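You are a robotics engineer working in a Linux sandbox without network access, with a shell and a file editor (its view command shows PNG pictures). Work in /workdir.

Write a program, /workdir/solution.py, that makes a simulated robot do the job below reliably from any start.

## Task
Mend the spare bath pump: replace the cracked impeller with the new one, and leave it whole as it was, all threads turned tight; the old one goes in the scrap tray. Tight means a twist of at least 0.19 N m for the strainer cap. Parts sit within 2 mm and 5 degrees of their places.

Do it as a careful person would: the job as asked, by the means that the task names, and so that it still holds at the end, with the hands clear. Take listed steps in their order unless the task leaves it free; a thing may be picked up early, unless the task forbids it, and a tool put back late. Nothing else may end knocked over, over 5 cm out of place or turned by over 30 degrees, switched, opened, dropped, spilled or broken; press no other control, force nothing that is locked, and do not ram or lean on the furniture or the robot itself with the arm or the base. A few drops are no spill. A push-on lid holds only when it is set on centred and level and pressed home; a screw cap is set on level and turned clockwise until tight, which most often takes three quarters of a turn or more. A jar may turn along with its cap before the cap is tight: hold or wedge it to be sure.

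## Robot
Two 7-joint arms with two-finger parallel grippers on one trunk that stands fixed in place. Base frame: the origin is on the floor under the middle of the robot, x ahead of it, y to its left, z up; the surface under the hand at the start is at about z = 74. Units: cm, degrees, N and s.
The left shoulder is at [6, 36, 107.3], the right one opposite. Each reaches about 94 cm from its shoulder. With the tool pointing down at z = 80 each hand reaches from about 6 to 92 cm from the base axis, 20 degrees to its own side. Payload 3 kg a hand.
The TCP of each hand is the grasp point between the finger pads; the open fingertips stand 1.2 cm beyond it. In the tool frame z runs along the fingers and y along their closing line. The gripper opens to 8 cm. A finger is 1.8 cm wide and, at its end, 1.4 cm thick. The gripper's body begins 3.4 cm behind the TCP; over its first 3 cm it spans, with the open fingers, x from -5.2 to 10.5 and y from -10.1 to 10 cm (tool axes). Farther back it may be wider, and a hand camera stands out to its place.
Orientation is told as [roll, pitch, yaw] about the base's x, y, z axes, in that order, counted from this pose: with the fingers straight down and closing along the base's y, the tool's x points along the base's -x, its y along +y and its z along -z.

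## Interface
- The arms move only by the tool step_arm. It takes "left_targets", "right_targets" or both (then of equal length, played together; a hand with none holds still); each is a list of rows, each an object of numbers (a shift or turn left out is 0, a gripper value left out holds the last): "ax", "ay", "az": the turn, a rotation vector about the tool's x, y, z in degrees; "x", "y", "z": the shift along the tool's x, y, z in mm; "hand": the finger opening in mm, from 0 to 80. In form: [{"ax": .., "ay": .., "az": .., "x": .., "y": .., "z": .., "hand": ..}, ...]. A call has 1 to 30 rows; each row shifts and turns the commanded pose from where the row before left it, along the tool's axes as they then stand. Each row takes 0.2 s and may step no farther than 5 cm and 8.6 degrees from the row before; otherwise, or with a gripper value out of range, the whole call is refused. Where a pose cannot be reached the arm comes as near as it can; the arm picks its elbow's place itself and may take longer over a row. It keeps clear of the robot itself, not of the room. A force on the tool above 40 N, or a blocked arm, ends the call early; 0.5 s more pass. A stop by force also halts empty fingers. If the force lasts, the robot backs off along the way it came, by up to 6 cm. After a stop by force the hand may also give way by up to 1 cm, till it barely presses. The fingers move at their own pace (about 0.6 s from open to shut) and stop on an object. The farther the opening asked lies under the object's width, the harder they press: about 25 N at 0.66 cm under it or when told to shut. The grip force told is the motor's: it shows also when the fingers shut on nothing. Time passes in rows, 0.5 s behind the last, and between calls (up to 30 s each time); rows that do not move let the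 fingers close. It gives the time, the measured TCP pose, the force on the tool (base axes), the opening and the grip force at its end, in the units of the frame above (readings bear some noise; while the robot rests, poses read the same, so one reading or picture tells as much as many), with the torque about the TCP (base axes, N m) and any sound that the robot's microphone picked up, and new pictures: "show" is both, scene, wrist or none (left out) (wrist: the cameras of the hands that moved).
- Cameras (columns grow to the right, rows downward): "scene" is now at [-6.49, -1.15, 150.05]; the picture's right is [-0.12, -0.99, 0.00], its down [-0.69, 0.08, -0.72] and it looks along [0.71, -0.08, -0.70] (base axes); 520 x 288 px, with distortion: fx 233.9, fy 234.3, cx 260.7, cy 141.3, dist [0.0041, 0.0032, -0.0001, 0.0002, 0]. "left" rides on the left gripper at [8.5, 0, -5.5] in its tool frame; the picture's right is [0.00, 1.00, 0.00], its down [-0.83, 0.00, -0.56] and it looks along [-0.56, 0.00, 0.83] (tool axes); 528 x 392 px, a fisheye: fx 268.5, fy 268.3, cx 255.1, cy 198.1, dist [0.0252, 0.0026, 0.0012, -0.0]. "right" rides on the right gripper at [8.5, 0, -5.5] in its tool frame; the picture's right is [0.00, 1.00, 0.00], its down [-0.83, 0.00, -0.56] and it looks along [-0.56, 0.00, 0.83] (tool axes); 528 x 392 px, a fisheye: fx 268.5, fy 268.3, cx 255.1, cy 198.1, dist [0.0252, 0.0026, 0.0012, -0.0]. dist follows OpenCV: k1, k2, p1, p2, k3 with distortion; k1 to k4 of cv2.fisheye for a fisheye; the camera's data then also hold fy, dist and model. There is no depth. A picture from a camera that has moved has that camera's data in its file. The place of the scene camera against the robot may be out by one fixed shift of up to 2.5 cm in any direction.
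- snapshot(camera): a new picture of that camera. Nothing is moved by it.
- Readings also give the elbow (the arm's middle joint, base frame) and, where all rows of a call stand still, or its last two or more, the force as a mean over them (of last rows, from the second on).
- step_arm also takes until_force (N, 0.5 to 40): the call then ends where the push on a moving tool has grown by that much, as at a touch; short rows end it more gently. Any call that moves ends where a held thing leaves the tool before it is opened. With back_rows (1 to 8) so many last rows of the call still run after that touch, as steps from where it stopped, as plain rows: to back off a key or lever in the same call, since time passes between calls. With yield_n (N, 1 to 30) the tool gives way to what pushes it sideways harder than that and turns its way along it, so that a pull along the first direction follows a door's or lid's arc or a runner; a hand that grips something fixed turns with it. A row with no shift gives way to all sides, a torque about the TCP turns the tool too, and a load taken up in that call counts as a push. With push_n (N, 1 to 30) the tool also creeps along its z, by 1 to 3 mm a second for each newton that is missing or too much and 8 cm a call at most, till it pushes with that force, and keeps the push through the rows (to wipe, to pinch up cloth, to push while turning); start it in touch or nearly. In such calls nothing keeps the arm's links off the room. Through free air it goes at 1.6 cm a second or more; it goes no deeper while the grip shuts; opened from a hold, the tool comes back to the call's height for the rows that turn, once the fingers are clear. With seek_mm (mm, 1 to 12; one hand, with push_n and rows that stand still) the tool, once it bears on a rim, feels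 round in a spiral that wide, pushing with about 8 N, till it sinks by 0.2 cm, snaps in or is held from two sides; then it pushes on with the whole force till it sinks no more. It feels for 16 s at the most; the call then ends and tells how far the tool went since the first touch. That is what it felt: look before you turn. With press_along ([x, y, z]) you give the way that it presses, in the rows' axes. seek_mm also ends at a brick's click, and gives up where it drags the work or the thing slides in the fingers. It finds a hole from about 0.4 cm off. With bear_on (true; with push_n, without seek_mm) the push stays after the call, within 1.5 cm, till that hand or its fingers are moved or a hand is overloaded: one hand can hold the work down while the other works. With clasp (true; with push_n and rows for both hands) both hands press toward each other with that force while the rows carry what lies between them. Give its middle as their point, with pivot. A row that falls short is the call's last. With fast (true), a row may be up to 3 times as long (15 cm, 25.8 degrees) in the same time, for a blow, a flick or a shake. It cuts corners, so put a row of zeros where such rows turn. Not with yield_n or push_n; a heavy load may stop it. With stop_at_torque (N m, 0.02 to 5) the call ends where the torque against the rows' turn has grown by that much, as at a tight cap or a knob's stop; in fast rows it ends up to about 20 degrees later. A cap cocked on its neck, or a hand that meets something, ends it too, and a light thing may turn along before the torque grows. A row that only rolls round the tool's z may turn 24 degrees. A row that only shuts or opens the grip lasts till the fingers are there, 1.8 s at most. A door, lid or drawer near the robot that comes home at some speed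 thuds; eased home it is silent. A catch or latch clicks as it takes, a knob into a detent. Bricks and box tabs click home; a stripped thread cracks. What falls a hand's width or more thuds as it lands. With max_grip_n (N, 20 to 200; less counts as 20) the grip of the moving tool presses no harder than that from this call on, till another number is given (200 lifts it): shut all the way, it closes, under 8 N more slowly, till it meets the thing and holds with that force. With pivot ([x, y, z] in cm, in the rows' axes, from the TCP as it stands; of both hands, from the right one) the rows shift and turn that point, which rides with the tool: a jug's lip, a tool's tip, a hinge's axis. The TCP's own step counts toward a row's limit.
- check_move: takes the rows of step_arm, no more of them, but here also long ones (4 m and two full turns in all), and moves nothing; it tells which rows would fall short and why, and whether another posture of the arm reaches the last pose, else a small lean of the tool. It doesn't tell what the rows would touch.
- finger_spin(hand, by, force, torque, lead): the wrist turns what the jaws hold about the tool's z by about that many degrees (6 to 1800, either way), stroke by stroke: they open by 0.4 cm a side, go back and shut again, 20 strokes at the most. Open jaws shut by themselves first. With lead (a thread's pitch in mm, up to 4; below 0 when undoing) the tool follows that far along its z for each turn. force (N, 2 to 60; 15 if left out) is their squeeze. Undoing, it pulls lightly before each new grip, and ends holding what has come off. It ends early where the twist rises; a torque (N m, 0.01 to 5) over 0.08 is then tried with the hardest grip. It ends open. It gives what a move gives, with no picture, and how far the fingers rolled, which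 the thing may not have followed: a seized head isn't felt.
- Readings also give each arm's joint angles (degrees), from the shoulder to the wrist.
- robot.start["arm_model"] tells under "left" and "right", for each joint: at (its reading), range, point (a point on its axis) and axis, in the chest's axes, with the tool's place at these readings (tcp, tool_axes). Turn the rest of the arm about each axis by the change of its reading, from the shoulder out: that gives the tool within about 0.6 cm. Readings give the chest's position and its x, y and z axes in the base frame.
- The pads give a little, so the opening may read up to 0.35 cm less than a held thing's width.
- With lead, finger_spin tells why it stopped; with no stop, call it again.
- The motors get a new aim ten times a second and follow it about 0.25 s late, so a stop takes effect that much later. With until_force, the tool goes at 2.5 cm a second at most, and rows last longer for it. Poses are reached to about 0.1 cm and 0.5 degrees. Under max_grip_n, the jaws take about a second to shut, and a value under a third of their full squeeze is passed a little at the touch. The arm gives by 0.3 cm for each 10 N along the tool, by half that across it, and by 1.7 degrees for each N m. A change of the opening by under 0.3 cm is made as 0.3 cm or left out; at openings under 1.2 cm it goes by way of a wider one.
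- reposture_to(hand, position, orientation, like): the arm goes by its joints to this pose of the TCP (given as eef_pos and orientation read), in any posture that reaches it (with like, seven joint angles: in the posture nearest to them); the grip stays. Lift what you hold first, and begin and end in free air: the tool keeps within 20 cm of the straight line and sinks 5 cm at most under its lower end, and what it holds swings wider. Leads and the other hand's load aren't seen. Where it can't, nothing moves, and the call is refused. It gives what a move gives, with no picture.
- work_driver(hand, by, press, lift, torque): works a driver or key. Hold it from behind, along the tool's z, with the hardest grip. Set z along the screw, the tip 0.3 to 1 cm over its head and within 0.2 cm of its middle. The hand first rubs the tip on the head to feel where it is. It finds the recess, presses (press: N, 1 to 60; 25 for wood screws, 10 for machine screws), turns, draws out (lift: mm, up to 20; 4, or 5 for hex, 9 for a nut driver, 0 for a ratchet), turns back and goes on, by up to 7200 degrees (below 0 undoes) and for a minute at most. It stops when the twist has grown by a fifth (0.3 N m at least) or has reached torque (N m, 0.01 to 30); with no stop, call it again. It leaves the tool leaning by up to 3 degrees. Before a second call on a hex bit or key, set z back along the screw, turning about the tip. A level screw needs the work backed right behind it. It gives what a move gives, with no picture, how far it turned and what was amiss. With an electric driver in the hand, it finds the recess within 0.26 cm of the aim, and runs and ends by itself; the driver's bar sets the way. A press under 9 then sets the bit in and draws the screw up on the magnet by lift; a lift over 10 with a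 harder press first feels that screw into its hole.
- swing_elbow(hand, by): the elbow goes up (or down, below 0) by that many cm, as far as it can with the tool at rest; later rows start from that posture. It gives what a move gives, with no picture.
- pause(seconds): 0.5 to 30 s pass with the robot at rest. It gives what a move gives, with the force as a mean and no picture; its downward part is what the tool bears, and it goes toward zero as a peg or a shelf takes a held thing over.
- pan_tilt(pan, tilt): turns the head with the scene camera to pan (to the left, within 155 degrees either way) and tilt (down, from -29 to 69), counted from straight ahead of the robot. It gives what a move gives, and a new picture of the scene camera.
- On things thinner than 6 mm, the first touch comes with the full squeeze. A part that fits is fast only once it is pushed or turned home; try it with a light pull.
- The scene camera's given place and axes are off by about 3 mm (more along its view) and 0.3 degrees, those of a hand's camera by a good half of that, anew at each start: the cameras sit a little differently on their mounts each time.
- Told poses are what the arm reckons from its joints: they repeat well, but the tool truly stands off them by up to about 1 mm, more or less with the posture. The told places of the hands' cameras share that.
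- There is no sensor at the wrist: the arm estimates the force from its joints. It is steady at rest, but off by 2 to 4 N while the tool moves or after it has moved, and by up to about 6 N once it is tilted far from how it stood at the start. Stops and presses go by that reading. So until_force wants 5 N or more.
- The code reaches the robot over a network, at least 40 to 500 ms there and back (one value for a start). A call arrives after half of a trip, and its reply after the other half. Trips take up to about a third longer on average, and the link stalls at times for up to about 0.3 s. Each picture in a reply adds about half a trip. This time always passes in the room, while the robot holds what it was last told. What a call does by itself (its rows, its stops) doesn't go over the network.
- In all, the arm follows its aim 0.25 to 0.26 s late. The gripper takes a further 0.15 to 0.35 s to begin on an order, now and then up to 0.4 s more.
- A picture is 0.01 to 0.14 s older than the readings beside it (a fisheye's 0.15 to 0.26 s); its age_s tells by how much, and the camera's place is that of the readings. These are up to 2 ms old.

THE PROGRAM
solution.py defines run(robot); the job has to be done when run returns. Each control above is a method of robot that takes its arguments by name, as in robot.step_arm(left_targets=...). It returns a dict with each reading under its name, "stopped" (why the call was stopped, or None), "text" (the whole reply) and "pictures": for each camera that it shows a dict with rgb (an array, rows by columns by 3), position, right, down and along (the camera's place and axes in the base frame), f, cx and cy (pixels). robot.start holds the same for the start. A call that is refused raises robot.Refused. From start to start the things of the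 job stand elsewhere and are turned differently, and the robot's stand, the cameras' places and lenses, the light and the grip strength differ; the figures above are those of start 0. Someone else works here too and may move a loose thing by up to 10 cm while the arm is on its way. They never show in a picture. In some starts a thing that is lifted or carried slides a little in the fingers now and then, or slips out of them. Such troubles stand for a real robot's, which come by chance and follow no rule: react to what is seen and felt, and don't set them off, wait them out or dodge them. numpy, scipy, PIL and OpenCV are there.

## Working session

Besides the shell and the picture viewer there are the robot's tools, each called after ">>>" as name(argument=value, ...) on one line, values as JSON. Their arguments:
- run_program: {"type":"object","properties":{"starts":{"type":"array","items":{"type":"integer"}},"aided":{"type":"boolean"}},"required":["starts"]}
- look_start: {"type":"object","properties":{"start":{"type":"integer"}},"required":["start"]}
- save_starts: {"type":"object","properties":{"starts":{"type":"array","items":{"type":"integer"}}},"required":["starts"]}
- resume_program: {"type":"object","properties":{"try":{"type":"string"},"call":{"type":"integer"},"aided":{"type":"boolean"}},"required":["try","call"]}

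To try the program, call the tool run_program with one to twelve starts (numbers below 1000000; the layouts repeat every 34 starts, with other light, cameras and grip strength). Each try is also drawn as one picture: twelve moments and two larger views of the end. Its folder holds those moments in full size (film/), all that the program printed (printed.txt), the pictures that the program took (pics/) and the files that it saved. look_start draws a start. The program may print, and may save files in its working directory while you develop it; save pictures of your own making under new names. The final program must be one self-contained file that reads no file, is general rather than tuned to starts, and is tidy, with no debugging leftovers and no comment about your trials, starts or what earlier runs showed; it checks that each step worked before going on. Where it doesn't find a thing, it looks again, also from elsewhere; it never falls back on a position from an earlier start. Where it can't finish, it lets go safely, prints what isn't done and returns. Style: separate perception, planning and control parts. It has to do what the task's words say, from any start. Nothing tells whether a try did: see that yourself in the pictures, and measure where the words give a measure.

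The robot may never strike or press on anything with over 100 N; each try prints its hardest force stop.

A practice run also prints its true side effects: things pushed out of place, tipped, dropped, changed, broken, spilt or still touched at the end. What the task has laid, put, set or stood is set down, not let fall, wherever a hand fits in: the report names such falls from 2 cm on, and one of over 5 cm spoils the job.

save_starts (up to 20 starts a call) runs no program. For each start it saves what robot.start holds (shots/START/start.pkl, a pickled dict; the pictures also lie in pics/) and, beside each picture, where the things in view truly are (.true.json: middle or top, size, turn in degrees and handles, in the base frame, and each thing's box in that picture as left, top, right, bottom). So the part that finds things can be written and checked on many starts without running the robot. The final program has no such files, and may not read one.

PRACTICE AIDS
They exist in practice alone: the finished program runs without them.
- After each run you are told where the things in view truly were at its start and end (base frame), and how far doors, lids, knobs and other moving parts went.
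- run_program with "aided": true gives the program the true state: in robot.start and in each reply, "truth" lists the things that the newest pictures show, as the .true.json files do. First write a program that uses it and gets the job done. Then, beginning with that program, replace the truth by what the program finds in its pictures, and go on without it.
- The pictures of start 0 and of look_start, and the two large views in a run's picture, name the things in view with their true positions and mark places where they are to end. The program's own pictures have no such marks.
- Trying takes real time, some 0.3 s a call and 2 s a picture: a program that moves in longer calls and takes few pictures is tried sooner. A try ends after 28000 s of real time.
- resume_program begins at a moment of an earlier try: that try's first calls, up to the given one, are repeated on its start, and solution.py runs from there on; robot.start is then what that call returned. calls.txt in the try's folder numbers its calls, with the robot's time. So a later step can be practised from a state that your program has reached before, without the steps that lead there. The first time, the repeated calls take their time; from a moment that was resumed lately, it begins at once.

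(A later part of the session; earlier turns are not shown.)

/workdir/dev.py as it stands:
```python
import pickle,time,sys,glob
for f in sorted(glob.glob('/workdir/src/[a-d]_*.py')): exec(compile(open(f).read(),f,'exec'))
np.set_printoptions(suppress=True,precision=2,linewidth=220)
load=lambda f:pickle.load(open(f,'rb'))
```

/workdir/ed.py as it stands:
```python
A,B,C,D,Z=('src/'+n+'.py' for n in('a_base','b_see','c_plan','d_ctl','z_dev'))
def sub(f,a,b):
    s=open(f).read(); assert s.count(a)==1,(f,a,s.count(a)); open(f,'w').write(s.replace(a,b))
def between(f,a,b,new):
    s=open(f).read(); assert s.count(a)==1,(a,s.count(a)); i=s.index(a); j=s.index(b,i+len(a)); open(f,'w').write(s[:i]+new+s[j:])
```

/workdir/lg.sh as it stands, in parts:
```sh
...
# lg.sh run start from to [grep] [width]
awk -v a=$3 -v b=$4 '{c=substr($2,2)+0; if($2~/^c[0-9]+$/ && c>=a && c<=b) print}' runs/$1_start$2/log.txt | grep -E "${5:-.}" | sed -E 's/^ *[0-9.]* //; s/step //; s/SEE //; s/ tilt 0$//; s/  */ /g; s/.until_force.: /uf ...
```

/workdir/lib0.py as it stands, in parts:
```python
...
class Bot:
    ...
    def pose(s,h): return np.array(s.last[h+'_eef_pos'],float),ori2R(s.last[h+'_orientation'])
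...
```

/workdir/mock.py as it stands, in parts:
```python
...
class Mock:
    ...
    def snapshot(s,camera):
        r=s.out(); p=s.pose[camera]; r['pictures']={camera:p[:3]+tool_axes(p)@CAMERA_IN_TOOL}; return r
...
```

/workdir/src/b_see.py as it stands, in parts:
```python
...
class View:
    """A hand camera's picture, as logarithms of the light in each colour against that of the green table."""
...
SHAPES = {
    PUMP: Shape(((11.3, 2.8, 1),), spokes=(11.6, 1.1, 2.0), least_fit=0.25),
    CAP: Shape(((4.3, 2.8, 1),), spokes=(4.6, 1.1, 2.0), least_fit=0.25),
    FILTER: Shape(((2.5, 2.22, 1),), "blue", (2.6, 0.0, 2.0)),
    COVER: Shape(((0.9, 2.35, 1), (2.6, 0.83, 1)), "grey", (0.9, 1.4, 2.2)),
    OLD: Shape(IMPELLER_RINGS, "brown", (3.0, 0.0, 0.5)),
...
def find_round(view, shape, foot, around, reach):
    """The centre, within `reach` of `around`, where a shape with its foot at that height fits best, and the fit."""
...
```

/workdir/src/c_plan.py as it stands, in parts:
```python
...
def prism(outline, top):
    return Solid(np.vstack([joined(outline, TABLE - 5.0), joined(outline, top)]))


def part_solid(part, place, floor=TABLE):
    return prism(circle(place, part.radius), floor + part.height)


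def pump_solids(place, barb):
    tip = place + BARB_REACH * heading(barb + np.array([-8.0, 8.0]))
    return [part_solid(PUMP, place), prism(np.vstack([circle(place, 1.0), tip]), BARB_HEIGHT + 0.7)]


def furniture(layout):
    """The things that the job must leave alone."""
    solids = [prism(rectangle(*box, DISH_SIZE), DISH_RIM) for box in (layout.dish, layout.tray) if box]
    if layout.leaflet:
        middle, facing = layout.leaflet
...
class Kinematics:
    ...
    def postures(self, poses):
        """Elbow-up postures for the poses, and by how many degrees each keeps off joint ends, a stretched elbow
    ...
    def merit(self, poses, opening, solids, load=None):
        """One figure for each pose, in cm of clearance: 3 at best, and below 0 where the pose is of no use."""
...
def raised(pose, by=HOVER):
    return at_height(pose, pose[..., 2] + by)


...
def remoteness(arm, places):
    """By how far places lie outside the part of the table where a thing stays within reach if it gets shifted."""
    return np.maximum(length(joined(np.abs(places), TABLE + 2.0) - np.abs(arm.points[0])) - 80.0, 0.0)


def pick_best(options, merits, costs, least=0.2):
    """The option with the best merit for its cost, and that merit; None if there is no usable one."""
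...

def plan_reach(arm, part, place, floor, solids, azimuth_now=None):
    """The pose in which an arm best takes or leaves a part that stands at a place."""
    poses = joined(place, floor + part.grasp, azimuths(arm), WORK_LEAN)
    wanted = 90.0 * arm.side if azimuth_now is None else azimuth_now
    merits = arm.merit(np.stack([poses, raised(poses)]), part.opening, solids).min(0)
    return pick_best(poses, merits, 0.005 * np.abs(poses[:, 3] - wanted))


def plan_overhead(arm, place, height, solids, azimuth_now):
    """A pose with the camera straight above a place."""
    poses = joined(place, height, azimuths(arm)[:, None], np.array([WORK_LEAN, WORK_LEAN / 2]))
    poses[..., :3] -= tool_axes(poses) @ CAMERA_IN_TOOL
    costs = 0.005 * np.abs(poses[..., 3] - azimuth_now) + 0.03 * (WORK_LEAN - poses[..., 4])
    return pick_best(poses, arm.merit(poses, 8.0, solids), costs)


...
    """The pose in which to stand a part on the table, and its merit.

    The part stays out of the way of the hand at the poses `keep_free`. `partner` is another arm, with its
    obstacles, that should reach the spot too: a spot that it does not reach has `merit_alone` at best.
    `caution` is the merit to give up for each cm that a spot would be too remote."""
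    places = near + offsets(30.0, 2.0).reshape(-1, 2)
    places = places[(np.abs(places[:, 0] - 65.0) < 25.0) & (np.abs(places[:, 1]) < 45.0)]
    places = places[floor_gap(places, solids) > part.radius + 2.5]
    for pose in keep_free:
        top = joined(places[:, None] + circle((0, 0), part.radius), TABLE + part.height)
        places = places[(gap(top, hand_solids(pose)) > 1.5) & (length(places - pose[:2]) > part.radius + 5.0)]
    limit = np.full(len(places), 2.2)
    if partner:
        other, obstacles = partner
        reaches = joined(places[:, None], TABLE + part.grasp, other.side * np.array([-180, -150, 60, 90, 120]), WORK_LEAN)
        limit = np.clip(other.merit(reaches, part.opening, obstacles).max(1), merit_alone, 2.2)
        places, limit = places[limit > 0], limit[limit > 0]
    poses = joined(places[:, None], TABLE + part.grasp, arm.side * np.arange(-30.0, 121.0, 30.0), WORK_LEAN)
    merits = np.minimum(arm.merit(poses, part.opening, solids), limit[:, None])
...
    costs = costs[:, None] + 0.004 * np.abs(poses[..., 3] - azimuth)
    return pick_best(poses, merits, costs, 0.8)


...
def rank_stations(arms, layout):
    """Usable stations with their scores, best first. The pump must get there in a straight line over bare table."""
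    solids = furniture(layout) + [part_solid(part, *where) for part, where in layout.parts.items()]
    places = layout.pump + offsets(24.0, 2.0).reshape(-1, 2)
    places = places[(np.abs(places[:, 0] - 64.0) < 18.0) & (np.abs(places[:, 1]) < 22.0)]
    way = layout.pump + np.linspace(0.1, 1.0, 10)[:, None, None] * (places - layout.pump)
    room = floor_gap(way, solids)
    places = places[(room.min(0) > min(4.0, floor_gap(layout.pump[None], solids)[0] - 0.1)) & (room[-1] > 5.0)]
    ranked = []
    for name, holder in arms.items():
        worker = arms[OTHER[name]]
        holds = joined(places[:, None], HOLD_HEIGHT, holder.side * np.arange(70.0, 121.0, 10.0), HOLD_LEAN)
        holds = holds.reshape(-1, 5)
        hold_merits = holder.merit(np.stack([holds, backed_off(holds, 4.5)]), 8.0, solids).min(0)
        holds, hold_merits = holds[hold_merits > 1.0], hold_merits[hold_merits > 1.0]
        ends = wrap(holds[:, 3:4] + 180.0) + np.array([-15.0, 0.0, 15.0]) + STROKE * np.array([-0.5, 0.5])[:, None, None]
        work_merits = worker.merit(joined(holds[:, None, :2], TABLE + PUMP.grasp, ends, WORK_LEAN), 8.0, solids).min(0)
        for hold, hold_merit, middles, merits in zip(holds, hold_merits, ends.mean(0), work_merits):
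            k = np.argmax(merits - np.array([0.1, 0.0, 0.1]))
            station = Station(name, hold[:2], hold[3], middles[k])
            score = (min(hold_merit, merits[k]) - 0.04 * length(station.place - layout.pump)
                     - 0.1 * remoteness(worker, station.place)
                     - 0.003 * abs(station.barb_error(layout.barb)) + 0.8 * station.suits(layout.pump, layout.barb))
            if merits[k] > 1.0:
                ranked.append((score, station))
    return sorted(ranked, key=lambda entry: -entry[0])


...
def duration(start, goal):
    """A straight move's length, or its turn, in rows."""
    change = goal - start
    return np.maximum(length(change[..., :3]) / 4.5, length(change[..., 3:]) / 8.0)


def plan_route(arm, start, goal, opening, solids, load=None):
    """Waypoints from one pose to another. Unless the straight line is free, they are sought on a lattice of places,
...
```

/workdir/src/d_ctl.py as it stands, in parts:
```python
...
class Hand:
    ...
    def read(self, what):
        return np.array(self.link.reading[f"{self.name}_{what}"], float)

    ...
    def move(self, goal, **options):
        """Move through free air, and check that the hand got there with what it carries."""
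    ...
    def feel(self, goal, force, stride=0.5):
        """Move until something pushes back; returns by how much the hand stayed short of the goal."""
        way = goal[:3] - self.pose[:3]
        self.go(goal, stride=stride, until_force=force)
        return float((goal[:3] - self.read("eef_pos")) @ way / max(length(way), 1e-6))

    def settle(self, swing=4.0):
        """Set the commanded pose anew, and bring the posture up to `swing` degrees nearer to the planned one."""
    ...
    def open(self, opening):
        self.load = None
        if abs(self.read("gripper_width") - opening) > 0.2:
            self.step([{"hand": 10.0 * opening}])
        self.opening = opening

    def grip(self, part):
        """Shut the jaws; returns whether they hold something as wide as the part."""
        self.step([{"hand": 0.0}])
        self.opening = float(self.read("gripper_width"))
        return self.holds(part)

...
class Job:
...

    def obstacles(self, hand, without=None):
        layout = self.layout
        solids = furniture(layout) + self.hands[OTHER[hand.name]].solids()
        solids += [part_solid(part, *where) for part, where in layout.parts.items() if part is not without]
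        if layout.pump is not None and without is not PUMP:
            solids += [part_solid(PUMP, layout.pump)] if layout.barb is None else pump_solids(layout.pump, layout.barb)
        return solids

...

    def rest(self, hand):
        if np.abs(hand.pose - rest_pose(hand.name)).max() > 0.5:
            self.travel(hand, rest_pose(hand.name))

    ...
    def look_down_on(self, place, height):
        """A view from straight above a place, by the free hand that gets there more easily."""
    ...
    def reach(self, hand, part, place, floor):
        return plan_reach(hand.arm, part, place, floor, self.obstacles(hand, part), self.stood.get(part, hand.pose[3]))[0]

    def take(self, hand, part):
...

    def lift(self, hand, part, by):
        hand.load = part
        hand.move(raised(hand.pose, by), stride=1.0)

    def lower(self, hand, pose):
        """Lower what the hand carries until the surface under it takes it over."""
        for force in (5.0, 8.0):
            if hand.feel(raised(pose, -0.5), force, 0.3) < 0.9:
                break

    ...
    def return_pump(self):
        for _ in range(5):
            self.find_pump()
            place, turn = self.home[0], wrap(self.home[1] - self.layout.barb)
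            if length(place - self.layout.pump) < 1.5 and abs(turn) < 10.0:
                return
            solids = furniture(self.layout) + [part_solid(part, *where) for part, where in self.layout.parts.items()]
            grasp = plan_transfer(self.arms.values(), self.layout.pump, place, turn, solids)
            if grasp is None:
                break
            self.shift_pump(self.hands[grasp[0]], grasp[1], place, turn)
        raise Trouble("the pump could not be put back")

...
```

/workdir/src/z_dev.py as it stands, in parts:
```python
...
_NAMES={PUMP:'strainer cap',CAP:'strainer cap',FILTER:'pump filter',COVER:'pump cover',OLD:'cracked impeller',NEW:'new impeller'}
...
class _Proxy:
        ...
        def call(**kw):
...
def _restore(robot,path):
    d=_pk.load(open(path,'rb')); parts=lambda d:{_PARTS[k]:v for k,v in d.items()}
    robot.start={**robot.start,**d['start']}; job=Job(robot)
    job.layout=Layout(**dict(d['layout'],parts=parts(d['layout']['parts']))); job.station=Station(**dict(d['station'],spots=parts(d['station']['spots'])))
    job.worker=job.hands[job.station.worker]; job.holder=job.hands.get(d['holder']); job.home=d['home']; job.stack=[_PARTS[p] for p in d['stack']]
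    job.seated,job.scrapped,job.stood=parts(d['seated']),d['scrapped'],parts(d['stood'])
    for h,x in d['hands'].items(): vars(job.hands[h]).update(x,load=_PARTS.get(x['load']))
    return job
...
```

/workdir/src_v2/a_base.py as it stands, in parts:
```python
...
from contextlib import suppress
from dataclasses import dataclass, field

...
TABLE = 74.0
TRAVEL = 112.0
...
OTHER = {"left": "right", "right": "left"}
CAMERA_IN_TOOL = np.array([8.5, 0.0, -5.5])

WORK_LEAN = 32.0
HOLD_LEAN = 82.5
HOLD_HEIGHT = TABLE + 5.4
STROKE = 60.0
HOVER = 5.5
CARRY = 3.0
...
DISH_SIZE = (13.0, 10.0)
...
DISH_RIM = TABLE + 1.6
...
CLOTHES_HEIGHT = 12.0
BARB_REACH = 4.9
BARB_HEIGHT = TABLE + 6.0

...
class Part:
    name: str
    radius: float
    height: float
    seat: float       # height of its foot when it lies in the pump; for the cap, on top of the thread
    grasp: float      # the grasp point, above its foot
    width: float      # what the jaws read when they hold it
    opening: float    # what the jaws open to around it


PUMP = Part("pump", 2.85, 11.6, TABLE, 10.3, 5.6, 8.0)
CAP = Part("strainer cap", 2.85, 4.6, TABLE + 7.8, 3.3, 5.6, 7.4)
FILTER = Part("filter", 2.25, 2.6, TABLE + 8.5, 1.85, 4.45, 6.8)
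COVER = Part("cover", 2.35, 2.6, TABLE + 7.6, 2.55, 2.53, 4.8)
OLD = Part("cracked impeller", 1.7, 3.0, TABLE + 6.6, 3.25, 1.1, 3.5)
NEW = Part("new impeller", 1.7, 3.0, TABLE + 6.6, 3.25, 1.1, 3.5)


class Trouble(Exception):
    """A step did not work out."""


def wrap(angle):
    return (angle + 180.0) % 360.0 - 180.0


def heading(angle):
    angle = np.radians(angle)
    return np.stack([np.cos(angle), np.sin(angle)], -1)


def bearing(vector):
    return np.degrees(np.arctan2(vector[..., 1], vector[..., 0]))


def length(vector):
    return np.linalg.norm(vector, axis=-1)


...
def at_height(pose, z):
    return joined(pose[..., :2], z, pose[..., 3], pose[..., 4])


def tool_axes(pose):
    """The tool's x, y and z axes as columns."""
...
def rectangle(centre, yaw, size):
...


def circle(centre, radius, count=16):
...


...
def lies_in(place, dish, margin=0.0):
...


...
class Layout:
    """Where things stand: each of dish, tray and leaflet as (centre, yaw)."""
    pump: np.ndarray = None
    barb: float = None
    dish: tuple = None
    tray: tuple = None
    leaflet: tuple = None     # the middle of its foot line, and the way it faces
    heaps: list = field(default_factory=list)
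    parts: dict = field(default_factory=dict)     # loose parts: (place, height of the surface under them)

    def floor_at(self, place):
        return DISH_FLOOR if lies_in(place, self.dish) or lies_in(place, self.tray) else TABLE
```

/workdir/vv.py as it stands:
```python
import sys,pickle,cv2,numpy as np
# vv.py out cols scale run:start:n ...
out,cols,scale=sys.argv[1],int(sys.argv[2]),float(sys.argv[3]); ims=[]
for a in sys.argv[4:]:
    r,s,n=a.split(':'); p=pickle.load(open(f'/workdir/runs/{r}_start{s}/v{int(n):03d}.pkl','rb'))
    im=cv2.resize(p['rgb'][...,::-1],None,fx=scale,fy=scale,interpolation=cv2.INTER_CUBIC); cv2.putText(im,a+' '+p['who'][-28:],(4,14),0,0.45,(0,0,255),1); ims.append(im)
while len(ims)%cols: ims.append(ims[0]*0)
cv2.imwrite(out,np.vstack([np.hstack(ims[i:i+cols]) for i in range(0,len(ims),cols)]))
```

View /workdir/view/a.png

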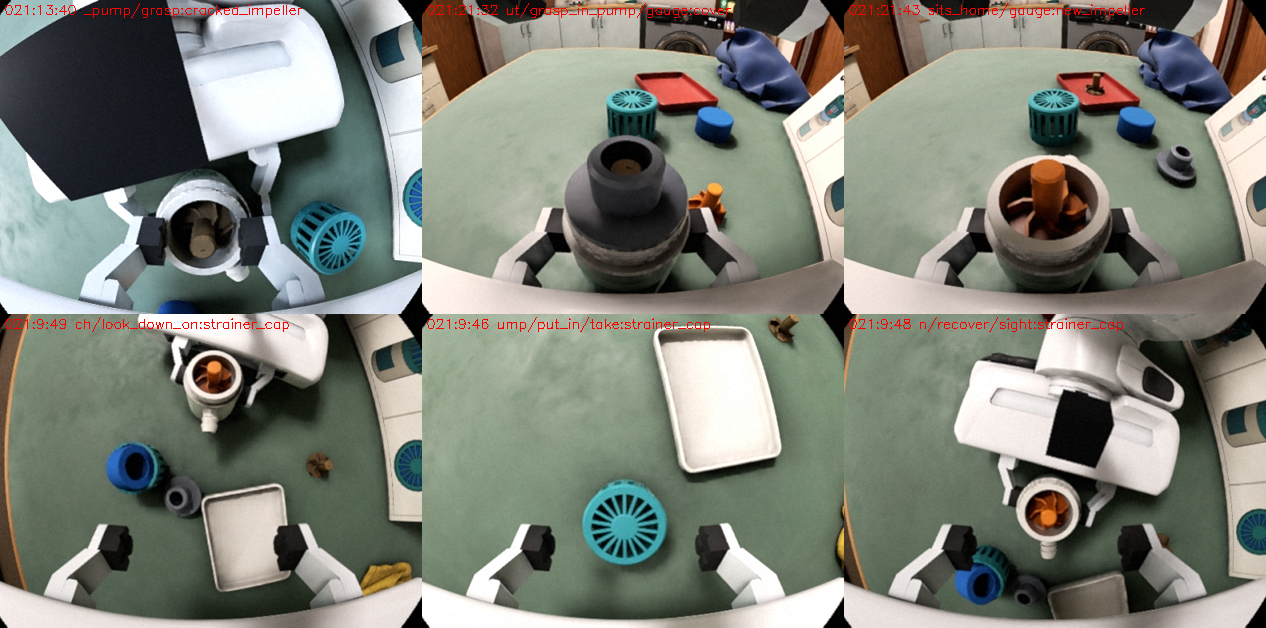

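```bash
cd /workdir; cat > e16.py <<'E'
from dev import *
import glob,collections
P={'strainer_cap':CAP,'filter':FILTER,'cover':COVER,'new_impeller':NEW}; R=collections.defaultdict(list); ims={}
for d in sorted(glob.glob('runs/020_start*')+glob.glob('runs/018_start*')):
    last=None
    for f in sorted(glob.glob(d+'/v*.pkl')):
        p=load(f); w,_,n=p['who'].partition(':')
        if n not in P or not w.endswith(('take/grasp','insert')): continue
        part=P[n]; h=p['hand'][p['cam']]; v=View(p,h[1]); pose=h[0]
        tcp=np.array(p['position'])-tool_axes(pose)@CAMERA_IN_TOOL
        q,fit=find_round(v,SHAPES[part],tcp[2]-part.grasp,tcp[:2],1.0); x=(q-tcp[:2])@heading(pose[3]); y=(q-tcp[:2])@heading(pose[3]+90)
        if w.endswith('grasp'): last=x
        else: R[n].append((fit,x,x-last,y)); ims.setdefault(n,[]).append(p['rgb'][130:390,130:390,::-1])
for k,r in R.items():
    r=np.array(r)[:14]; print(k); [print('  ',n,c) for n,c in zip(('fit','x  ','dx ','y  '),r.T)]
cv2.imwrite('view/a.png',np.hstack([v[0] for v in ims.values()]))
E
python3 e16.py; grep -c "insert:.*until_force" runs/02[01]_start*/log.txt | sed 's/runs.//; s/.log.txt//' | tr '\n' ' '; ls runs/021_start14/s*.pkl runs/021_start9/s*.pkl
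cat > solution.py <<'E'
import pickle
def run(robot):
    for c in('left','right'):
        r=robot.snapshot(camera=c); p=dict(r['pictures'][c],who=c,truth=r.get('truth')); pickle.dump(p,open('v00%d.pkl'%(1+(c=='right')),'wb'))
        print(r['left_eef_pos'],r['left_orientation'],[t for t in r['truth'] if t['name']=='strainer cap'])
E
```

```text
new_impeller
   fit [0.23 0.16 0.21 0.2  0.17 0.16 0.16 0.16 0.16 0.17 0.17 0.16 0.19 0.12]
   x   [ 0.09 -0.07  0.04  0.02  0.07 -0.   -0.03  0.02  0.05  0.15  0.07  0.04  0.06 -0.95]
   dx  [ 0.05  0.03 -0.04 -0.06 -0.04  0.    0.1  -0.07 -0.05  0.01 -0.03 -0.05  0.01 -0.95]
   y   [ 0.03  0.04 -0.03  0.02 -0.08 -0.11 -0.1  -0.11 -0.07 -0.05 -0.09 -0.09 -0.04 -0.15]
cover
   fit [0.2  0.29 0.3  0.26 0.32 0.29 0.28 0.28 0.29 0.29 0.24]
   x   [-0.04 -0.09 -0.07  0.02  0.01 -0.05 -0.07 -0.08  0.05  0.01 -0.02]
   dx  [-0.08 -0.12 -0.02  0.01 -0.07 -0.04 -0.03  0.02  0.01 -0.12 -0.05]
   y   [ 0.08  0.04 -0.05  0.02  0.03  0.03  0.06  0.01  0.01  0.05  0.01]
filter
   fit [0.34 0.32 0.47 0.45 0.39 0.42 0.47 0.38 0.4  0.42]
   x   [-0.06 -0.12  0.   -0.02 -0.05 -0.08 -0.07 -0.1  -0.05  0.13]
   dx  [ 0.02  0.04 -0.02 -0.01 -0.07 -0.02 -0.03 -0.13 -0.02 -0.03]
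   y   [ 0.11  0.06  0.    0.06  0.06  0.03  0.06  0.02 -0.    0.04]
strainer_cap
   fit [0.25 0.25 0.31 0.28 0.23 0.26 0.32 0.3  0.28 0.25]
   x   [-0.09 -0.16 -0.08 -0.03 -0.03 -0.16 -0.17 -0.15 -0.06  0.12]
   dx  [-0.06 -0.01 -0.04 -0.   -0.04 -0.02 -0.01 -0.01  0.01  0.09]
   y   [ 0.07  0.04 -0.   -0.03  0.05  0.05  0.11 -0.01  0.05  0.11]
020_start0:7 020_start1:88 020_start10:1 020_start11:4 020_start13:0 020_start15:4 020_start16:4 020_start21:0 020_start22:4 020_start23:4 020_start28:7 020_start5:2 021_start1:4 021_start10:4 021_start12:4 021_start13:0 021_start14:7 021_start17:4 021_start2:7 021_start21:8 021_start3:4 021_start4:6 021_start5:4 021_start9:14 runs/021_start14/s158_take_out_CAP.pkl
runs/021_start14/s167_take_out_FILTER.pkl
runs/021_start14/s187_take_out_COVER.pkl
runs/021_start14/s205_take_out_OLD.pkl
runs/021_start14/s226_put_in_NEW.pkl
runs/021_start14/s246_put_in_COVER.pkl
runs/021_start14/s269_put_in_FILTER.pkl
runs/021_start14/s290_put_in_CAP.pkl
runs/021_start14/s384_clear_up.pkl
runs/021_start9/s129_take_out_CAP.pkl
runs/021_start9/s138_take_out_FILTER.pkl
runs/021_start9/s156_take_out_COVER.pkl
runs/021_start9/s176_take_out_OLD.pkl
runs/021_start9/s196_put_in_NEW.pkl
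runs/021_start9/s216_put_in_COVER.pkl
runs/021_start9/s239_put_in_FILTER.pkl
runs/021_start9/s265_put_in_CAP.pkl
```

>>> resume_program(try="021_start9", call=279, aided=true)

```text
start 9: the program crashed; ended at 392 s after 1 calls; force stops 0; side effects: pump body is still touched; pump cap is still touched; picture: runs/022_start9/film.png
truly, at the start (base frame, cm): spare bath pump middle [74.7, 13.5, 78.1], turned 24.0 degrees; new impeller middle [70.7, 29.8, 75.9], turned 100.0 degrees; pump filter middle [75.1, 12.6, 83.8], turned 24.0 degrees; strainer cap middle [75.1, 12.6, 83.3], turned 24.0 degrees; pump scrap top [68.2, -16.6, 74.4], turned 79.0 degrees; spare bath pump leaflet middle [41.2, 6.6, 87.3], turned 101.0 degrees; yellow t-shirt middle [42.2, 46.6, 77.2], its own corners (two of the hem, then the upper outer ends) [[50.1, 47.0, 74.1], [42.9, 46.2, 74.1], [37.3, 56.4, 74.1], [47.7, 38.9, 74.1]], the middle of its top edge [33.8, 48.8, 74.5], 20% lying open; scrap tray middle [68.2, -16.6, 74.8], turned 79.0 degrees; blue shorts middle [43.1, -34.6, 77.4], its own corners (two of the hem, then the upper outer ends) [[47.7, -35.6, 74.1], [46.8, -22.6, 74.1], [36.4, -22.7, 74.5], [33.8, -37.6, 74.2]], the middle of its top edge [41.1, -27.0, 74.1], 18% lying open; spares dish middle [70.7, 29.8, 74.8], turned 100.0 degrees
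truly, at the end (base frame, cm): spare bath pump middle [75.4, 13.4, 78.1], turned -5.0 degrees; pump cover middle [75.3, 12.4, 82.9], turned 2.0 degrees; pump filter middle [75.3, 12.4, 83.8], turned 37.0 degrees; strainer cap middle [75.3, 12.4, 87.7], turned 172.0 degrees; cracked impeller middle [61.1, 20.4, 75.5], turned 0.0 degrees; pump scrap top [68.2, -16.6, 74.4], turned 79.0 degrees; spares dish middle [70.7, 29.8, 74.8], turned 100.0 degrees; scrap tray middle [68.2, -16.6, 74.8], turned 79.0 degrees; spare bath pump leaflet middle [41.2, 6.6, 87.3], turned 101.0 degrees
Traceback (most recent call last):
  File "solution.py", line 5, in run
    print(r['left_eef_pos'],r['left_orientation'],[t for t in r['truth'] if t['name']=='strainer cap'])
          ~^^^^^^^^^^^^^^^^
KeyError: 'left_eef_pos'
```

```bash
cd /workdir; for r in 020_start0 020_start28 021_start14 021_start2 021_start4; do echo $r; grep "insert:.*until_force\|sits_home/sight:" runs/$r/log.txt | sed -E 's/^ *[0-9.]* //; s/step . //; s/[a-z_/]*insert://; s/ Tz.* w / w /; s/ j4.*//; s/.until_force.: 12.0.//; s/SEE v... [a-z_/]*:[a-z_]* //; s/ off.*err/ err/; s/  */ /g' | cut -c1-95 | grep -v " tilt\| fit "; done;  python3 - <<'E'
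from dev import *
p=load('runs/022_start9/v001.pkl'); v=View(p)
for z in np.arange(84.8,87.6,0.3): print('%.1f %.2f'%(z,find_round(v,SHAPES[CAP],z,np.array([75.26,12.46]),0.2)[1]),end=' | ')
E
```

```text
020_start0
c222 new_impeller 12 { [66.4, -8.63, 83.85] F [-3.4, -0.3, 4.6] w 1.09 25.0
c244 cover 12 { [66.4, -8.62, 84.16] F [-2.6, -3.0, 5.5] w 2.53 25.1
c268 filter 12 { [66.43, -8.59, 84.34] F [-2.0, -1.9, 3.0] w 4.48 25.2
c290 strainer_cap 12 { [66.4, -8.58, 85.29] F [-2.4, -0.9, 6.4] w 5.67 25.1
c293 strainer_cap 2 { [66.57, -8.6, 85.67] F [-1.0, -1.9, 1.0] w 5.67 24.8
c296 strainer_cap 4 { [66.41, -8.49, 85.33] F [-3.2, -0.6, 7.6] w 5.67 25.2
c299 strainer_cap 2 { [66.31, -8.58, 85.07] F [-0.1, -0.2, 3.6] w 5.67 25.1
020_start28
c274 new_impeller 12 { [74.12, -8.45, 83.85] F [-1.7, 0.4, 2.1] w 1.07 36.8
c296 cover 12 { [74.15, -8.49, 84.38] F [-3.5, -1.5, 7.8] w 2.43 36.5
c320 filter 12 { [74.17, -8.48, 84.32] F [-1.9, -0.7, 4.1] w 4.43 37.1
c342 strainer_cap 12 { [74.13, -8.51, 85.34] F [-2.5, -1.0, 7.6] w 5.62 36.7
c345 strainer_cap 2 { [74.23, -8.45, 85.41] F [-3.1, -1.7, 6.4] w 5.62 37.3
c348 strainer_cap 2 { [74.13, -8.36, 85.41] F [-2.7, -0.7, 6.9] w 5.62 36.9
c351 strainer_cap 2 { [74.03, -8.54, 85.11] F [-1.2, -1.0, 3.2] w 5.62 36.4
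021_start14
c240 new_impeller 12 { [71.01, -5.98, 83.86] F [-0.3, -1.3, 4.9] w 1.08 27.1
c263 cover 12 { [71.04, -5.97, 84.11] F [-2.3, -1.1, 5.3] w 2.54 26.7
c284 filter 12 { [71.02, -5.92, 84.35] F [-0.3, 0.8, 4.2] w 4.48 27.3
c307 strainer_cap 12 { [71.02, -5.93, 85.32] F [-2.2, -1.6, 9.4] w 5.67 27.3
c310 strainer_cap 2 { [71.12, -5.93, 85.68] F [0.3, 0.6, 0.9] w 5.67 27.2
c313 strainer_cap 4 { [71.03, -5.81, 85.37] F [0.5, -0.4, 2.3] w 5.67 26.9
c316 strainer_cap 3 { [70.91, -5.9, 85.03] F [-1.7, -0.8, 4.3] w 5.67 26.8
021_start2
c210 new_impeller 12 { [73.59, 6.07, 83.82] F [-3.1, 0.8, 6.0] w 1.1 27.3
c244 cover 12 { [73.61, 6.1, 84.69] F [0.8, -0.4, 0.6] w 2.51 27.1
c247 cover 4 { [73.77, 6.13, 84.72] F [1.0, 0.6, 1.8] w 2.51 26.7
c250 cover 4 { [73.55, 6.3, 84.66] F [1.2, 0.1, -0.1] w 2.51 27.1
c253 cover 4 { [73.51, 6.05, 84.22] F [-0.7, -1.8, 5.6] w 2.49 27.2
c276 filter 12 { [73.6, 6.13, 84.33] F [0.4, -0.4, 4.0] w 4.42 27.0
c297 strainer_cap 12 { [73.58, 6.11, 85.16] F [-1.3, 0.4, 5.2] w 5.63 26.8
021_start4
c236 new_impeller 12 { [69.96, -7.3, 83.87] F [-2.1, -1.9, 5.4] w 1.06 33.2
c257 cover 12 { [70.0, -7.4, 84.76] F [-1.4, -1.0, 3.2] w 2.47 33.4
c260 cover 4 { [70.14, -7.39, 84.76] F [0.0, -0.6, 1.7] w 2.47 33.1
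c263 cover 4 { [69.99, -7.21, 84.17] F [-1.9, -1.0, 5.2] w 2.47 32.7
c286 filter 12 { [69.98, -7.35, 84.33] F [-1.7, -0.6, 7.1] w 4.45 33.0
c309 strainer_cap 12 { [69.93, -7.36, 85.09] F [-0.1, 0.1, 1.7] w 5.63 32.8
84.8 0.29 | 85.1 0.33 | 85.4 0.34 | 85.7 0.22 | 86.0 0.16 | 86.3 0.13 | 86.6 0.09 | 86.9 0.07 | 87.2 0.05 | 87.5 0.01 | 
```

```bash
cd /workdir; cat > e17.py <<'E'
from dev import *
import glob,collections
P={'strainer_cap':CAP,'filter':FILTER,'cover':COVER,'new_impeller':NEW}; R=collections.defaultdict(list)
for f in sorted(glob.glob('runs/020_start*/v*.pkl')+glob.glob('runs/018_start*/v*.pkl')):
    p=load(f); w,_,n=p['who'].partition(':')
    if n not in P or not w.endswith('insert'): continue
    part=P[n]; h=p['hand'][p['cam']]; v=View(p,h[1]); pose=h[0]
    if len(R[n])>=12: continue
    hs=np.arange(-0.45,2.4,0.15); fits=np.array([find_round(v,SHAPES[part],pose[2]-part.grasp-x,pose[:2],0.15)[1] for x in hs])
    w=np.maximum(fits-0.8*fits.max(),0); R[n].append((hs@w/w.sum(),fits.max(),fits[hs>0.6].max()))
for k,r in R.items():
    print(k); [print('  ',n,c) for n,c in zip(('hang','fit ','far '),np.array(r).T)]
E
python3 e17.py
```

```text
new_impeller
   hang [ 0.14  0.5   0.6   0.18 -0.26 -0.17 -0.07 -0.26 -0.28 -0.24 -0.23 -0.19]
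   fit  [0.26 0.23 0.22 0.22 0.18 0.17 0.16 0.18 0.18 0.19 0.19 0.18]
   far  [0.14 0.19 0.19 0.14 0.06 0.09 0.09 0.07 0.07 0.08 0.11 0.07]
cover
   hang [ 0.28  0.11  0.16  0.18  0.12  0.12  0.18  0.37  0.07  0.03 -0.06]
   fit  [0.24 0.31 0.3  0.28 0.33 0.3  0.3  0.29 0.3  0.3  0.23]
   far  [0.17 0.22 0.15 0.16 0.21 0.23 0.16 0.25 0.18 0.2  0.19]
filter
   hang [ 0.21  0.18  0.07  0.14  0.13  0.13  0.1   0.24  0.15 -0.07]
   fit  [0.43 0.4  0.49 0.5  0.43 0.52 0.51 0.44 0.46 0.42]
   far  [0.27 0.27 0.16 0.27 0.22 0.22 0.17 0.23 0.26 0.26]
strainer_cap
   hang [ 0.28  0.25  0.17  0.2   0.11  0.18  0.15  0.19  0.15 -0.12]
   fit  [0.32 0.29 0.34 0.32 0.27 0.3  0.36 0.32 0.33 0.29]
   far  [0.25 0.22 0.27 0.26 0.18 0.19 0.27 0.24 0.26 0.2 ]
```

```bash
cd /workdir; python3 - <<'E'
from ed import *
sub(A,"from dataclasses import dataclass, field","from dataclasses import dataclass, field, replace")
sub(A,'''WORK_LEAN = 32.0
''','''WORK_LEAN = 32.0
LEAN_LIMITS = (-28.0, 48.0)     # as far as the hand can lean with its fingers down on the table
LOWEST_GRASP = 1.7
''')
between(A,'''    opening: float ''','''class Trouble''','''    opening: float    # what the jaws open to around it
    drums: tuple = ()     # (bottom, top, radius) of the cylinders that it is made of, the widest first
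    rests: tuple = ()     # the tilts at which it can lie when it has fallen over

    def waist(self):
        return sum(self.drums[0][:2]) / 2

    def waist_height(self, tilt):
        """How high the middle of its widest drum is while it rests on the table at a tilt."""
        sine, cosine = math.sin(math.radians(tilt)), math.cos(math.radians(tilt))
        return max(radius * sine - (end - self.waist()) * cosine for *ends, radius in self.drums for end in ends)

    def fallen(self, tilt):
        """The part as the hand takes it when it lies at a tilt: across its waist."""
        radius = math.hypot(self.radius, self.height - self.waist())
        grasp = max(self.waist_height(tilt), LOWEST_GRASP)
        return replace(self, radius=radius, height=grasp + radius, grasp=grasp, width=2.0 * self.radius - 0.2,
                       opening=min(2.0 * self.radius + 2.4, 8.0))


PUMP = Part("pump", 2.85, 11.6, TABLE, 10.3, 5.6, 8.0)
CAP = Part("strainer cap", 2.85, 4.6, TABLE + 7.8, 3.3, 5.6, 7.4, ((0.0, 4.6, 2.85),), (90.0, 180.0))
FILTER = Part("filter", 2.25, 2.6, TABLE + 8.5, 1.85, 4.45, 6.8, ((0.0, 2.6, 2.25),), (90.0, 180.0))
COVER = Part("cover", 2.35, 2.6, TABLE + 7.6, 2.55, 2.53, 4.8,
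             ((0.6, 0.9, 2.35), (0.0, 0.6, 1.75), (0.9, 2.6, 1.27)), (122.0, 180.0))
OLD = Part("cracked impeller", 1.7, 3.0, TABLE + 6.6, 3.25, 1.1, 3.5, ((0.0, 1.2, 1.7), (1.2, 3.0, 0.56)), (90.0,))
NEW = replace(OLD, name="new impeller")


''')
sub(A,'''    parts: dict = field(default_factory=dict)     # loose parts: (place, height of the surface under them)
''','''    parts: dict = field(default_factory=dict)     # loose parts: (place, height of the surface under them)
    fallen: dict = field(default_factory=dict)    # those not upright: (tilt, the ways in which their top may point)
''')

sub(C,'''def pump_solids(place, barb):
    tip = place + BARB_REACH * heading(barb + np.array([-8.0, 8.0]))
    return [part_solid(PUMP, place), prism(np.vstack([circle(place, 1.0), tip]), BARB_HEIGHT + 0.7)]


def furniture(layout):
    """The things that the job must leave alone."""
    solids = [prism(rectangle(*box, DISH_SIZE), DISH_RIM) for box in (layout.dish, layout.tray) if box]
''','''def loose_solids(layout, without=None):
    return [part_solid(part.fallen(layout.fallen[part][0]) if part in layout.fallen else part, *where)
            for part, where in layout.parts.items() if part is not without]


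def pump_solids(place, barb, top=TABLE + PUMP.height):
    solids = [prism(circle(place, PUMP.radius), top)]
    if barb is not None:
        tip = place + BARB_REACH * heading(barb + np.array([-8.0, 8.0]))
        solids.append(prism(np.vstack([circle(place, 1.0), tip]), BARB_HEIGHT + 0.7))
    return solids


def dish_solids(dish, hollow):
    outer, inner = (rectangle(*dish, np.array(DISH_SIZE) + change) for change in (0.0, -0.8))
    walls = [np.vstack([outer[[k - 1, k]], inner[[k - 1, k]]]) for k in range(4)]
    return [prism(outline, DISH_RIM) for outline in (walls if hollow else [outer])]


def furniture(layout, aim=None):
    """The things that the job must leave alone. A dish counts as a block, unless the hand's aim lies in it."""
    solids = [solid for dish in (layout.dish, layout.tray) if dish
              for solid in dish_solids(dish, aim is not None and lies_in(aim, dish))]
''')
sub(C,'''def plan_overhead(''','''def plan_tipping(arm, part, place, floor, tops, solids):
    """How to bring a fallen part nearer to upright: the pose in which to grasp it, with the lean at which to set it
    down as a sixth figure, and the merit. `tops` are the ways in which its top may be taken to point."""
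    low, high = LEAN_LIMITS
    options = np.array([[*place, floor + part.grasp, arm.side * (wrap(arm.side * (top + turn) + 40.0) - 40.0), first, last]
                        for top in tops for turn, last in ((0.0, low), (180.0, high))
                        for first in np.linspace(low, high, 7)])
    poses = options[:, :5]
    merits = arm.merit(np.stack([poses, raised(poses)]), part.opening, solids).min(0)
    return pick_best(options, merits, -0.15 * np.abs(options[:, 5] - options[:, 4]))


def plan_overhead(''')
sub(C,'''def plan_spot(arm, part, near, azimuth, solids, keep_free=(), partner=None, merit_alone=0.0, caution=0.25):
    """The pose in which to stand a part on the table, and its merit.
''','''def plan_spot(arm, part, near, azimuth, solids, keep_free=(), partner=None, merit_alone=0.0, caution=0.25,
              leans=(WORK_LEAN,)):
    """The pose in which to stand a part on the table, and its merit, which is the worst at any of the `leans`.
''')
sub(C,'''arm.side * np.arange(-30.0, 121.0, 30.0), WORK_LEAN)
    merits = np.minimum(arm.merit(poses, part.opening, solids), limit[:, None])
    costs = 0.06 * length(places - near) + caution * remoteness(arm, places)
    costs = costs[:, None] + 0.004 * np.abs(poses[..., 3] - azimuth)
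    return pick_best(poses, merits, costs, 0.8)''','''arm.side * np.arange(-30.0, 121.0, 30.0),
                   np.array(leans)[:, None, None])
    merits = np.minimum(arm.merit(poses, part.opening, solids).min(0), limit[:, None])
    costs = 0.06 * length(places - near) + caution * remoteness(arm, places)
    return pick_best(poses[0], merits, costs[:, None] + 0.004 * np.abs(poses[0, ..., 3] - azimuth), 0.8)''')
s=open(C).read().replace("furniture(layout) + [part_solid(part, *where) for part, where in layout.parts.items()]","furniture(layout) + loose_solids(layout)"); open(C,'w').write(s)
sub(C,'''def plan_reach(arm, part, place, floor, solids, azimuth_now=None):
    """The pose in which an arm best takes or leaves a part that stands at a place."""
''','''def plan_reach(arm, part, place, floor, solids, azimuth_now=None, insistence=0.005):
    """The pose in which an arm best takes or leaves a part that stands at a place."""
''')
sub(C,"return pick_best(poses, merits, 0.005 * np.abs(poses[:, 3] - wanted))","return pick_best(poses, merits, insistence * np.abs(poses[:, 3] - wanted))")

sub(D,"furniture(self.layout) + [part_solid(part, *where) for part, where in self.layout.parts.items()]","furniture(self.layout) + loose_solids(self.layout)")
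between(D,'''    def obstacles(''','''    def rest(''','''    def pump_height(self):
        return max([NECK_HEIGHT] + [part.seat + part.height for part in self.stack])

    def obstacles(self, hand, without=None, aim=None):
        layout = self.layout
        solids = furniture(layout, aim) + loose_solids(layout, without) + self.hands[OTHER[hand.name]].solids()
        if layout.pump is not None:
            solids += pump_solids(layout.pump, layout.barb, self.pump_height())
        return solids

    def travel(self, hand, goal):
        if duration(hand.pose, goal) < 0.002:
            return
        for waypoint in plan_route(hand.arm, hand.pose, goal, hand.opening, self.obstacles(hand), hand.load):
            hand.move(waypoint)
            hand.settle(30.0 if waypoint[2] > TRAVEL - 7.0 else 5.0)

''')
sub(A,'''BARB_REACH = 4.9
''','''NECK_HEIGHT = TABLE + 8.2
BARB_REACH = 4.9
''')
sub(D,'''        return plan_reach(hand.arm, part, place, floor, self.obstacles(hand, part), self.stood.get(part, hand.pose[3]))[0]
''','''        """The pose to take or leave a part in. If it can, the hand takes a part the way round that it left it."""
        wish = (self.stood[part], 0.1) if part in self.stood else (hand.pose[3],)
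        return plan_reach(hand.arm, part, place, floor, self.obstacles(hand, part, place), *wish)[0]
''')
sub(D,'''    def lift(self''','''    def tip(self, hand, part):
        """Turn a fallen part one stage toward upright: the hand takes it leaning one way, and sets it down on a free
        spot leaning the other way. Returns False if it is out of reach."""
        (place, floor), (tilt, tops) = self.layout.parts[part], self.layout.fallen[part]
        held, solids = part.fallen(tilt), self.obstacles(hand, part, place)
        plan, _ = plan_tipping(hand.arm, held, place, floor, tops, solids)
        if plan is None:
            return False
        pose, lean = plan[:5], plan[5]
        goal, _ = plan_spot(hand.arm, held, place, pose[3], solids, leans=(lean, sum(LEAN_LIMITS) - lean))
        if goal is None:
            return False
        hand.open(held.opening)
        self.travel(hand, raised(pose))
        if hand.feel(pose, 8.0) < 0.5 and hand.grip(held):
            del self.layout.parts[part], self.layout.fallen[part]
            self.lift(hand, held, CARRY)
            self.travel(hand, raised(goal, CARRY))
            self.lower(hand, at_height(goal, TABLE + LOWEST_GRASP + 0.3))
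            hand.open(min(hand.opening + 0.6, 8.0))
            self.layout.parts[part] = (goal[:2], TABLE)
            self.layout.fallen[part] = (90.0, [goal[3] + 180.0 * (lean > 0)])
        hand.open(held.opening)
        hand.move(raised(hand.pose), stride=1.5)
        return True

    def lift(self''')
E
cat > src/x_tip.py <<'E'
def _truth(hand,part):
    r=hand.link.call('snapshot',camera=hand.name); t=[t for t in r['truth'] if t['name']==_NAMES[part]]
    return t[0] if t else None
def run(robot):
    R=_Proxy(robot); job=_restore(R,'/workdir/runs/021_start14/s226_put_in_NEW.pkl'); w=job.worker; L=job.layout
    try:
        for part in (FILTER,CAP,COVER,NEW):
            tilt=180.0; L.fallen[part]=(0.0,np.arange(0,360,15.))
            for k in range(4):
                ok=job.tip(w,part); top=L.fallen[part][1]; pose=w.pose.copy()
                job.look_down_on(L.parts[part][0],100.0); t=_truth(w,part); c=np.array(t['centre'][:2])
                job.look_down_on(c,92.0)
                print(part.name,k,ok,'hand',pose,'top',top[:2],'v%03d'%_S['n'],{k:t[k] for k in('centre','yaw','tilt','foot_top_z')})
                if t['tilt']<10: L.fallen.pop(part); L.parts[part]=(c,TABLE); break
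                rising=k<2 and part is not NEW or k<1
                a=top[0]+(180 if k==0 or k==2 and False else 0)*0
                if t['tilt']>175: L.fallen[part]=(180.0,np.arange(0,360,15.))
                else: L.fallen[part]=(float(t['tilt']),[top[0]+(180 if k==0 and part in(COVER,NEW) else 0)])
                sgn=1 if part in(FILTER,CAP) or k>0 else -1
                L.parts[part]=(c-sgn*heading(top[0])*(part.height/2-part.waist())*math.sin(math.radians(t['tilt'])),TABLE)
    except Exception: print(_tb.format_exc()[-900:])
    open('log.txt','w').write('\n'.join(_LOG)+'\n')
E
cat > mkx.sh <<'E'
cd /workdir; cat src/[a-d]_*.py src/z_dev.py src/x_$1.py > solution.py; python3 -c "import solution"
E
bash mkx.sh tip
```

```text
(no output)
```

>>> resume_program(try="021_start14", call=226, aided=true)

```text
start 14: the program ran to its end; ended at 650 s after 187 calls; force stops 0; side effects: pump body is still touched; picture: runs/023_start14/film.png
truly, at the start (base frame, cm): spare bath pump middle [76.2, -12.1, 78.1], turned 96.0 degrees; new impeller middle [63.1, 19.9, 75.9], turned 108.0 degrees; pump filter middle [77.2, -12.0, 83.8], turned 96.0 degrees; strainer cap middle [77.2, -12.0, 83.3], turned 96.0 degrees; pump scrap top [67.8, -30.1, 74.4], turned 109.0 degrees; spares dish middle [63.1, 19.9, 74.8], turned 108.0 degrees; yellow t-shirt middle [42.2, 31.6, 77.2], its own corners (two of the hem, then the upper outer ends) [[50.1, 32.0, 74.1], [42.9, 31.2, 74.1], [37.3, 41.4, 74.1], [47.7, 23.9, 74.1]], the middle of its top edge [33.8, 33.8, 74.5], 20% lying open; scrap tray middle [67.8, -30.1, 74.8], turned 109.0 degrees; blue shorts middle [43.1, -49.6, 77.4], its own corners (two of the hem, then the upper outer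 ends) [[47.7, -50.6, 74.1], [46.8, -37.7, 74.1], [36.4, -37.8, 74.5], [33.8, -52.6, 74.2]], the middle of its top edge [41.1, -42.0, 74.1], 18% lying open; spare bath pump leaflet middle [42.6, -9.5, 87.3], turned 88.0 degrees
truly, at the end (base frame, cm): spare bath pump middle [70.5, -7.1, 78.1], turned 153.0 degrees; new impeller middle [63.3, -19.6, 75.5], turned -30.0 degrees; pump cover middle [57.4, -13.9, 75.3], turned -122.0 degrees; pump filter middle [78.9, -39.8, 75.3], turned 117.0 degrees; strainer cap middle [70.5, -44.0, 76.3], turned -116.0 degrees; cracked impeller middle [68.0, -30.2, 75.9], turned 148.0 degrees; pump scrap top [67.8, -30.1, 74.4], turned 109.0 degrees; scrap tray middle [67.8, -30.1, 74.8], turned 109.0 degrees; spare bath pump leaflet middle [42.6, -9.5, 87.3], turned 88.0 degrees; spares dish middle [63.1, 19.9, 74.8], turned 108.0 degrees; blue shorts middle [43.1, -49.6, 77.4], its own corners (two of the hem, then the upper outer ends) [[47.7, -50.6, 74.1], [46.8, -37.7, 74.1], [36.4, -37.8, 74.5], [33.8, -52.6, 74.2]], the middle of its top edge [41.1, -42.0, 74.1], 18% lying open
filter 0 True hand [ 79.12 -39.7   81.86 -90.03  47.9 ] top [np.float64(90.0)] v003 {'centre': [79.1, -39.8, 76.3], 'yaw': 0.0, 'tilt': 90, 'foot_top_z': [73.2, 79.3]}
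filter 1 True hand [ 79.09 -39.78  81.19 -89.85 -28.  ] top [np.float64(-90.0)] v006 {'centre': [78.8, -39.4, 75.3], 'yaw': -109.0, 'tilt': 180, 'foot_top_z': [74.0, 76.6]}
filter 2 True hand [ 78.85 -39.44  82.13 -89.97  48.  ] top [np.float64(90.0)] v009 {'centre': [78.8, -40.0, 76.3], 'yaw': 0.0, 'tilt': 90, 'foot_top_z': [73.1, 79.4]}
filter 3 True hand [ 78.81 -40.03  81.35 -90.25 -27.9 ] top [np.float64(-90.0)] v012 {'centre': [78.9, -39.8, 75.3], 'yaw': 117.0, 'tilt': 0, 'foot_top_z': [74.0, 76.6]}
strainer cap 0 True hand [ 69.17 -43.81  83.07 -59.8   48.3 ] top [np.float64(120.0)] v015 {'centre': [68.3, -42.2, 76.8], 'yaw': -146.0, 'tilt': 91, 'foot_top_z': [73.5, 80.2]}
strainer cap 1 True hand [ 70.28 -44.23  82.41 -59.73  48.1 ] top [np.float64(120.0)] v018 {'centre': [70.4, -44.5, 76.3], 'yaw': -71.0, 'tilt': 180, 'foot_top_z': [74.0, 78.5]}
strainer cap 2 True hand [ 70.34 -44.45  82.96 -60.06 -28.1 ] top [np.float64(-60.0)] v021 {'centre': [70.3, -43.6, 76.8], 'yaw': 29.0, 'tilt': 90, 'foot_top_z': [72.8, 80.7]}
strainer cap 3 True hand [ 70.35 -43.65  82.48 -59.87  48.  ] top [np.float64(120.0)] v024 {'centre': [70.5, -44.0, 76.3], 'yaw': -116.0, 'tilt': 0, 'foot_top_z': [74.0, 78.5]}
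cover 0 False hand [ 72.65 -47.72  82.83 -60.    32.  ] top [ 0. 15.] v027 {'centre': [57.4, -13.9, 75.3], 'yaw': -122.0, 'tilt': 0, 'foot_top_z': [74.0, 76.6]}
new impeller 0 False hand [ 59.55 -17.62  82.83 -60.    32.  ] top [ 0. 15.] v030 {'centre': [63.3, -19.6, 75.5], 'yaw': -30.0, 'tilt': 0, 'foot_top_z': [74.0, 77.0]}
```

```bash
cd /workdir; cat > e18.py <<'E'
from dev import *
exec(open('src/z_dev.py').read())
class R: start=load('shots/14/start.pkl')
job=_restore(R,'runs/021_start14/s226_put_in_NEW.pkl'); w=job.worker; L=job.layout; h=job.holder
job.link.reading[h.name+'_joint angles']=h.arm.postures(h.pose[None])[0][0]
print(L.pump,{p.name:q for p,q in L.parts.items()})
L.parts[FILTER]=(np.array([78.9,-39.8]),74.); L.parts[CAP]=(np.array([70.5,-44]),74.)
for part in (COVER,NEW):
    held=part.fallen(180); place=L.parts[part][0]; S=job.obstacles(w,part,place)
    plan,m=plan_tipping(w.arm,held,place,74.,np.arange(0,360,15.),S); print(part.name,plan,m)
    for leans in((48,-28),(48,),(-28,)): print('   ',leans,plan_spot(w.arm,held,place,0,S,leans=leans))
E
python3 e18.py; python3 vv.py view/a.png 3 0.8 023:14:3 023:14:6 023:14:12 023:14:15 023:14:18 023:14:24
```

```text
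[71.02 -5.94] {'new impeller': (array([ 63.21, -19.9 ]), 74.0), 'strainer cap': (array([ 75.15, -15.79]), 74.0), 'filter': (array([ 79.12, -23.68]), 74.0), 'cover': (array([ 57.25, -13.87]), 74.0), 'cracked impeller': (array([ 68.08, -30.  ]), 74.4)}
cover [ 57.25 -13.87  75.85 165.   -28.    48.  ] 2.9919204711914062
    (48, -28) (None, 0.0)
    (48,) (array([ 73.25, -15.87,  75.85, -60.  ,  48.  ]), 2.2)
    (-28,) (array([ 75.25, -17.87,  75.85, -30.  , -28.  ]), 1.8053131103515625)
new impeller [ 63.21 -19.9   76.4   90.   -28.    48.  ] 2.082000732421875
    (48, -28) (array([ 79.21, -29.9 ,  76.4 , -90.  ,  48.  ]), 0.9028205871582031)
    (48,) (array([ 73.21, -15.9 ,  76.4 , -60.  ,  48.  ]), 2.2)
    (-28,) (array([ 75.21, -17.9 ,  76.4 , -30.  , -28.  ]), 2.187602996826172)
```

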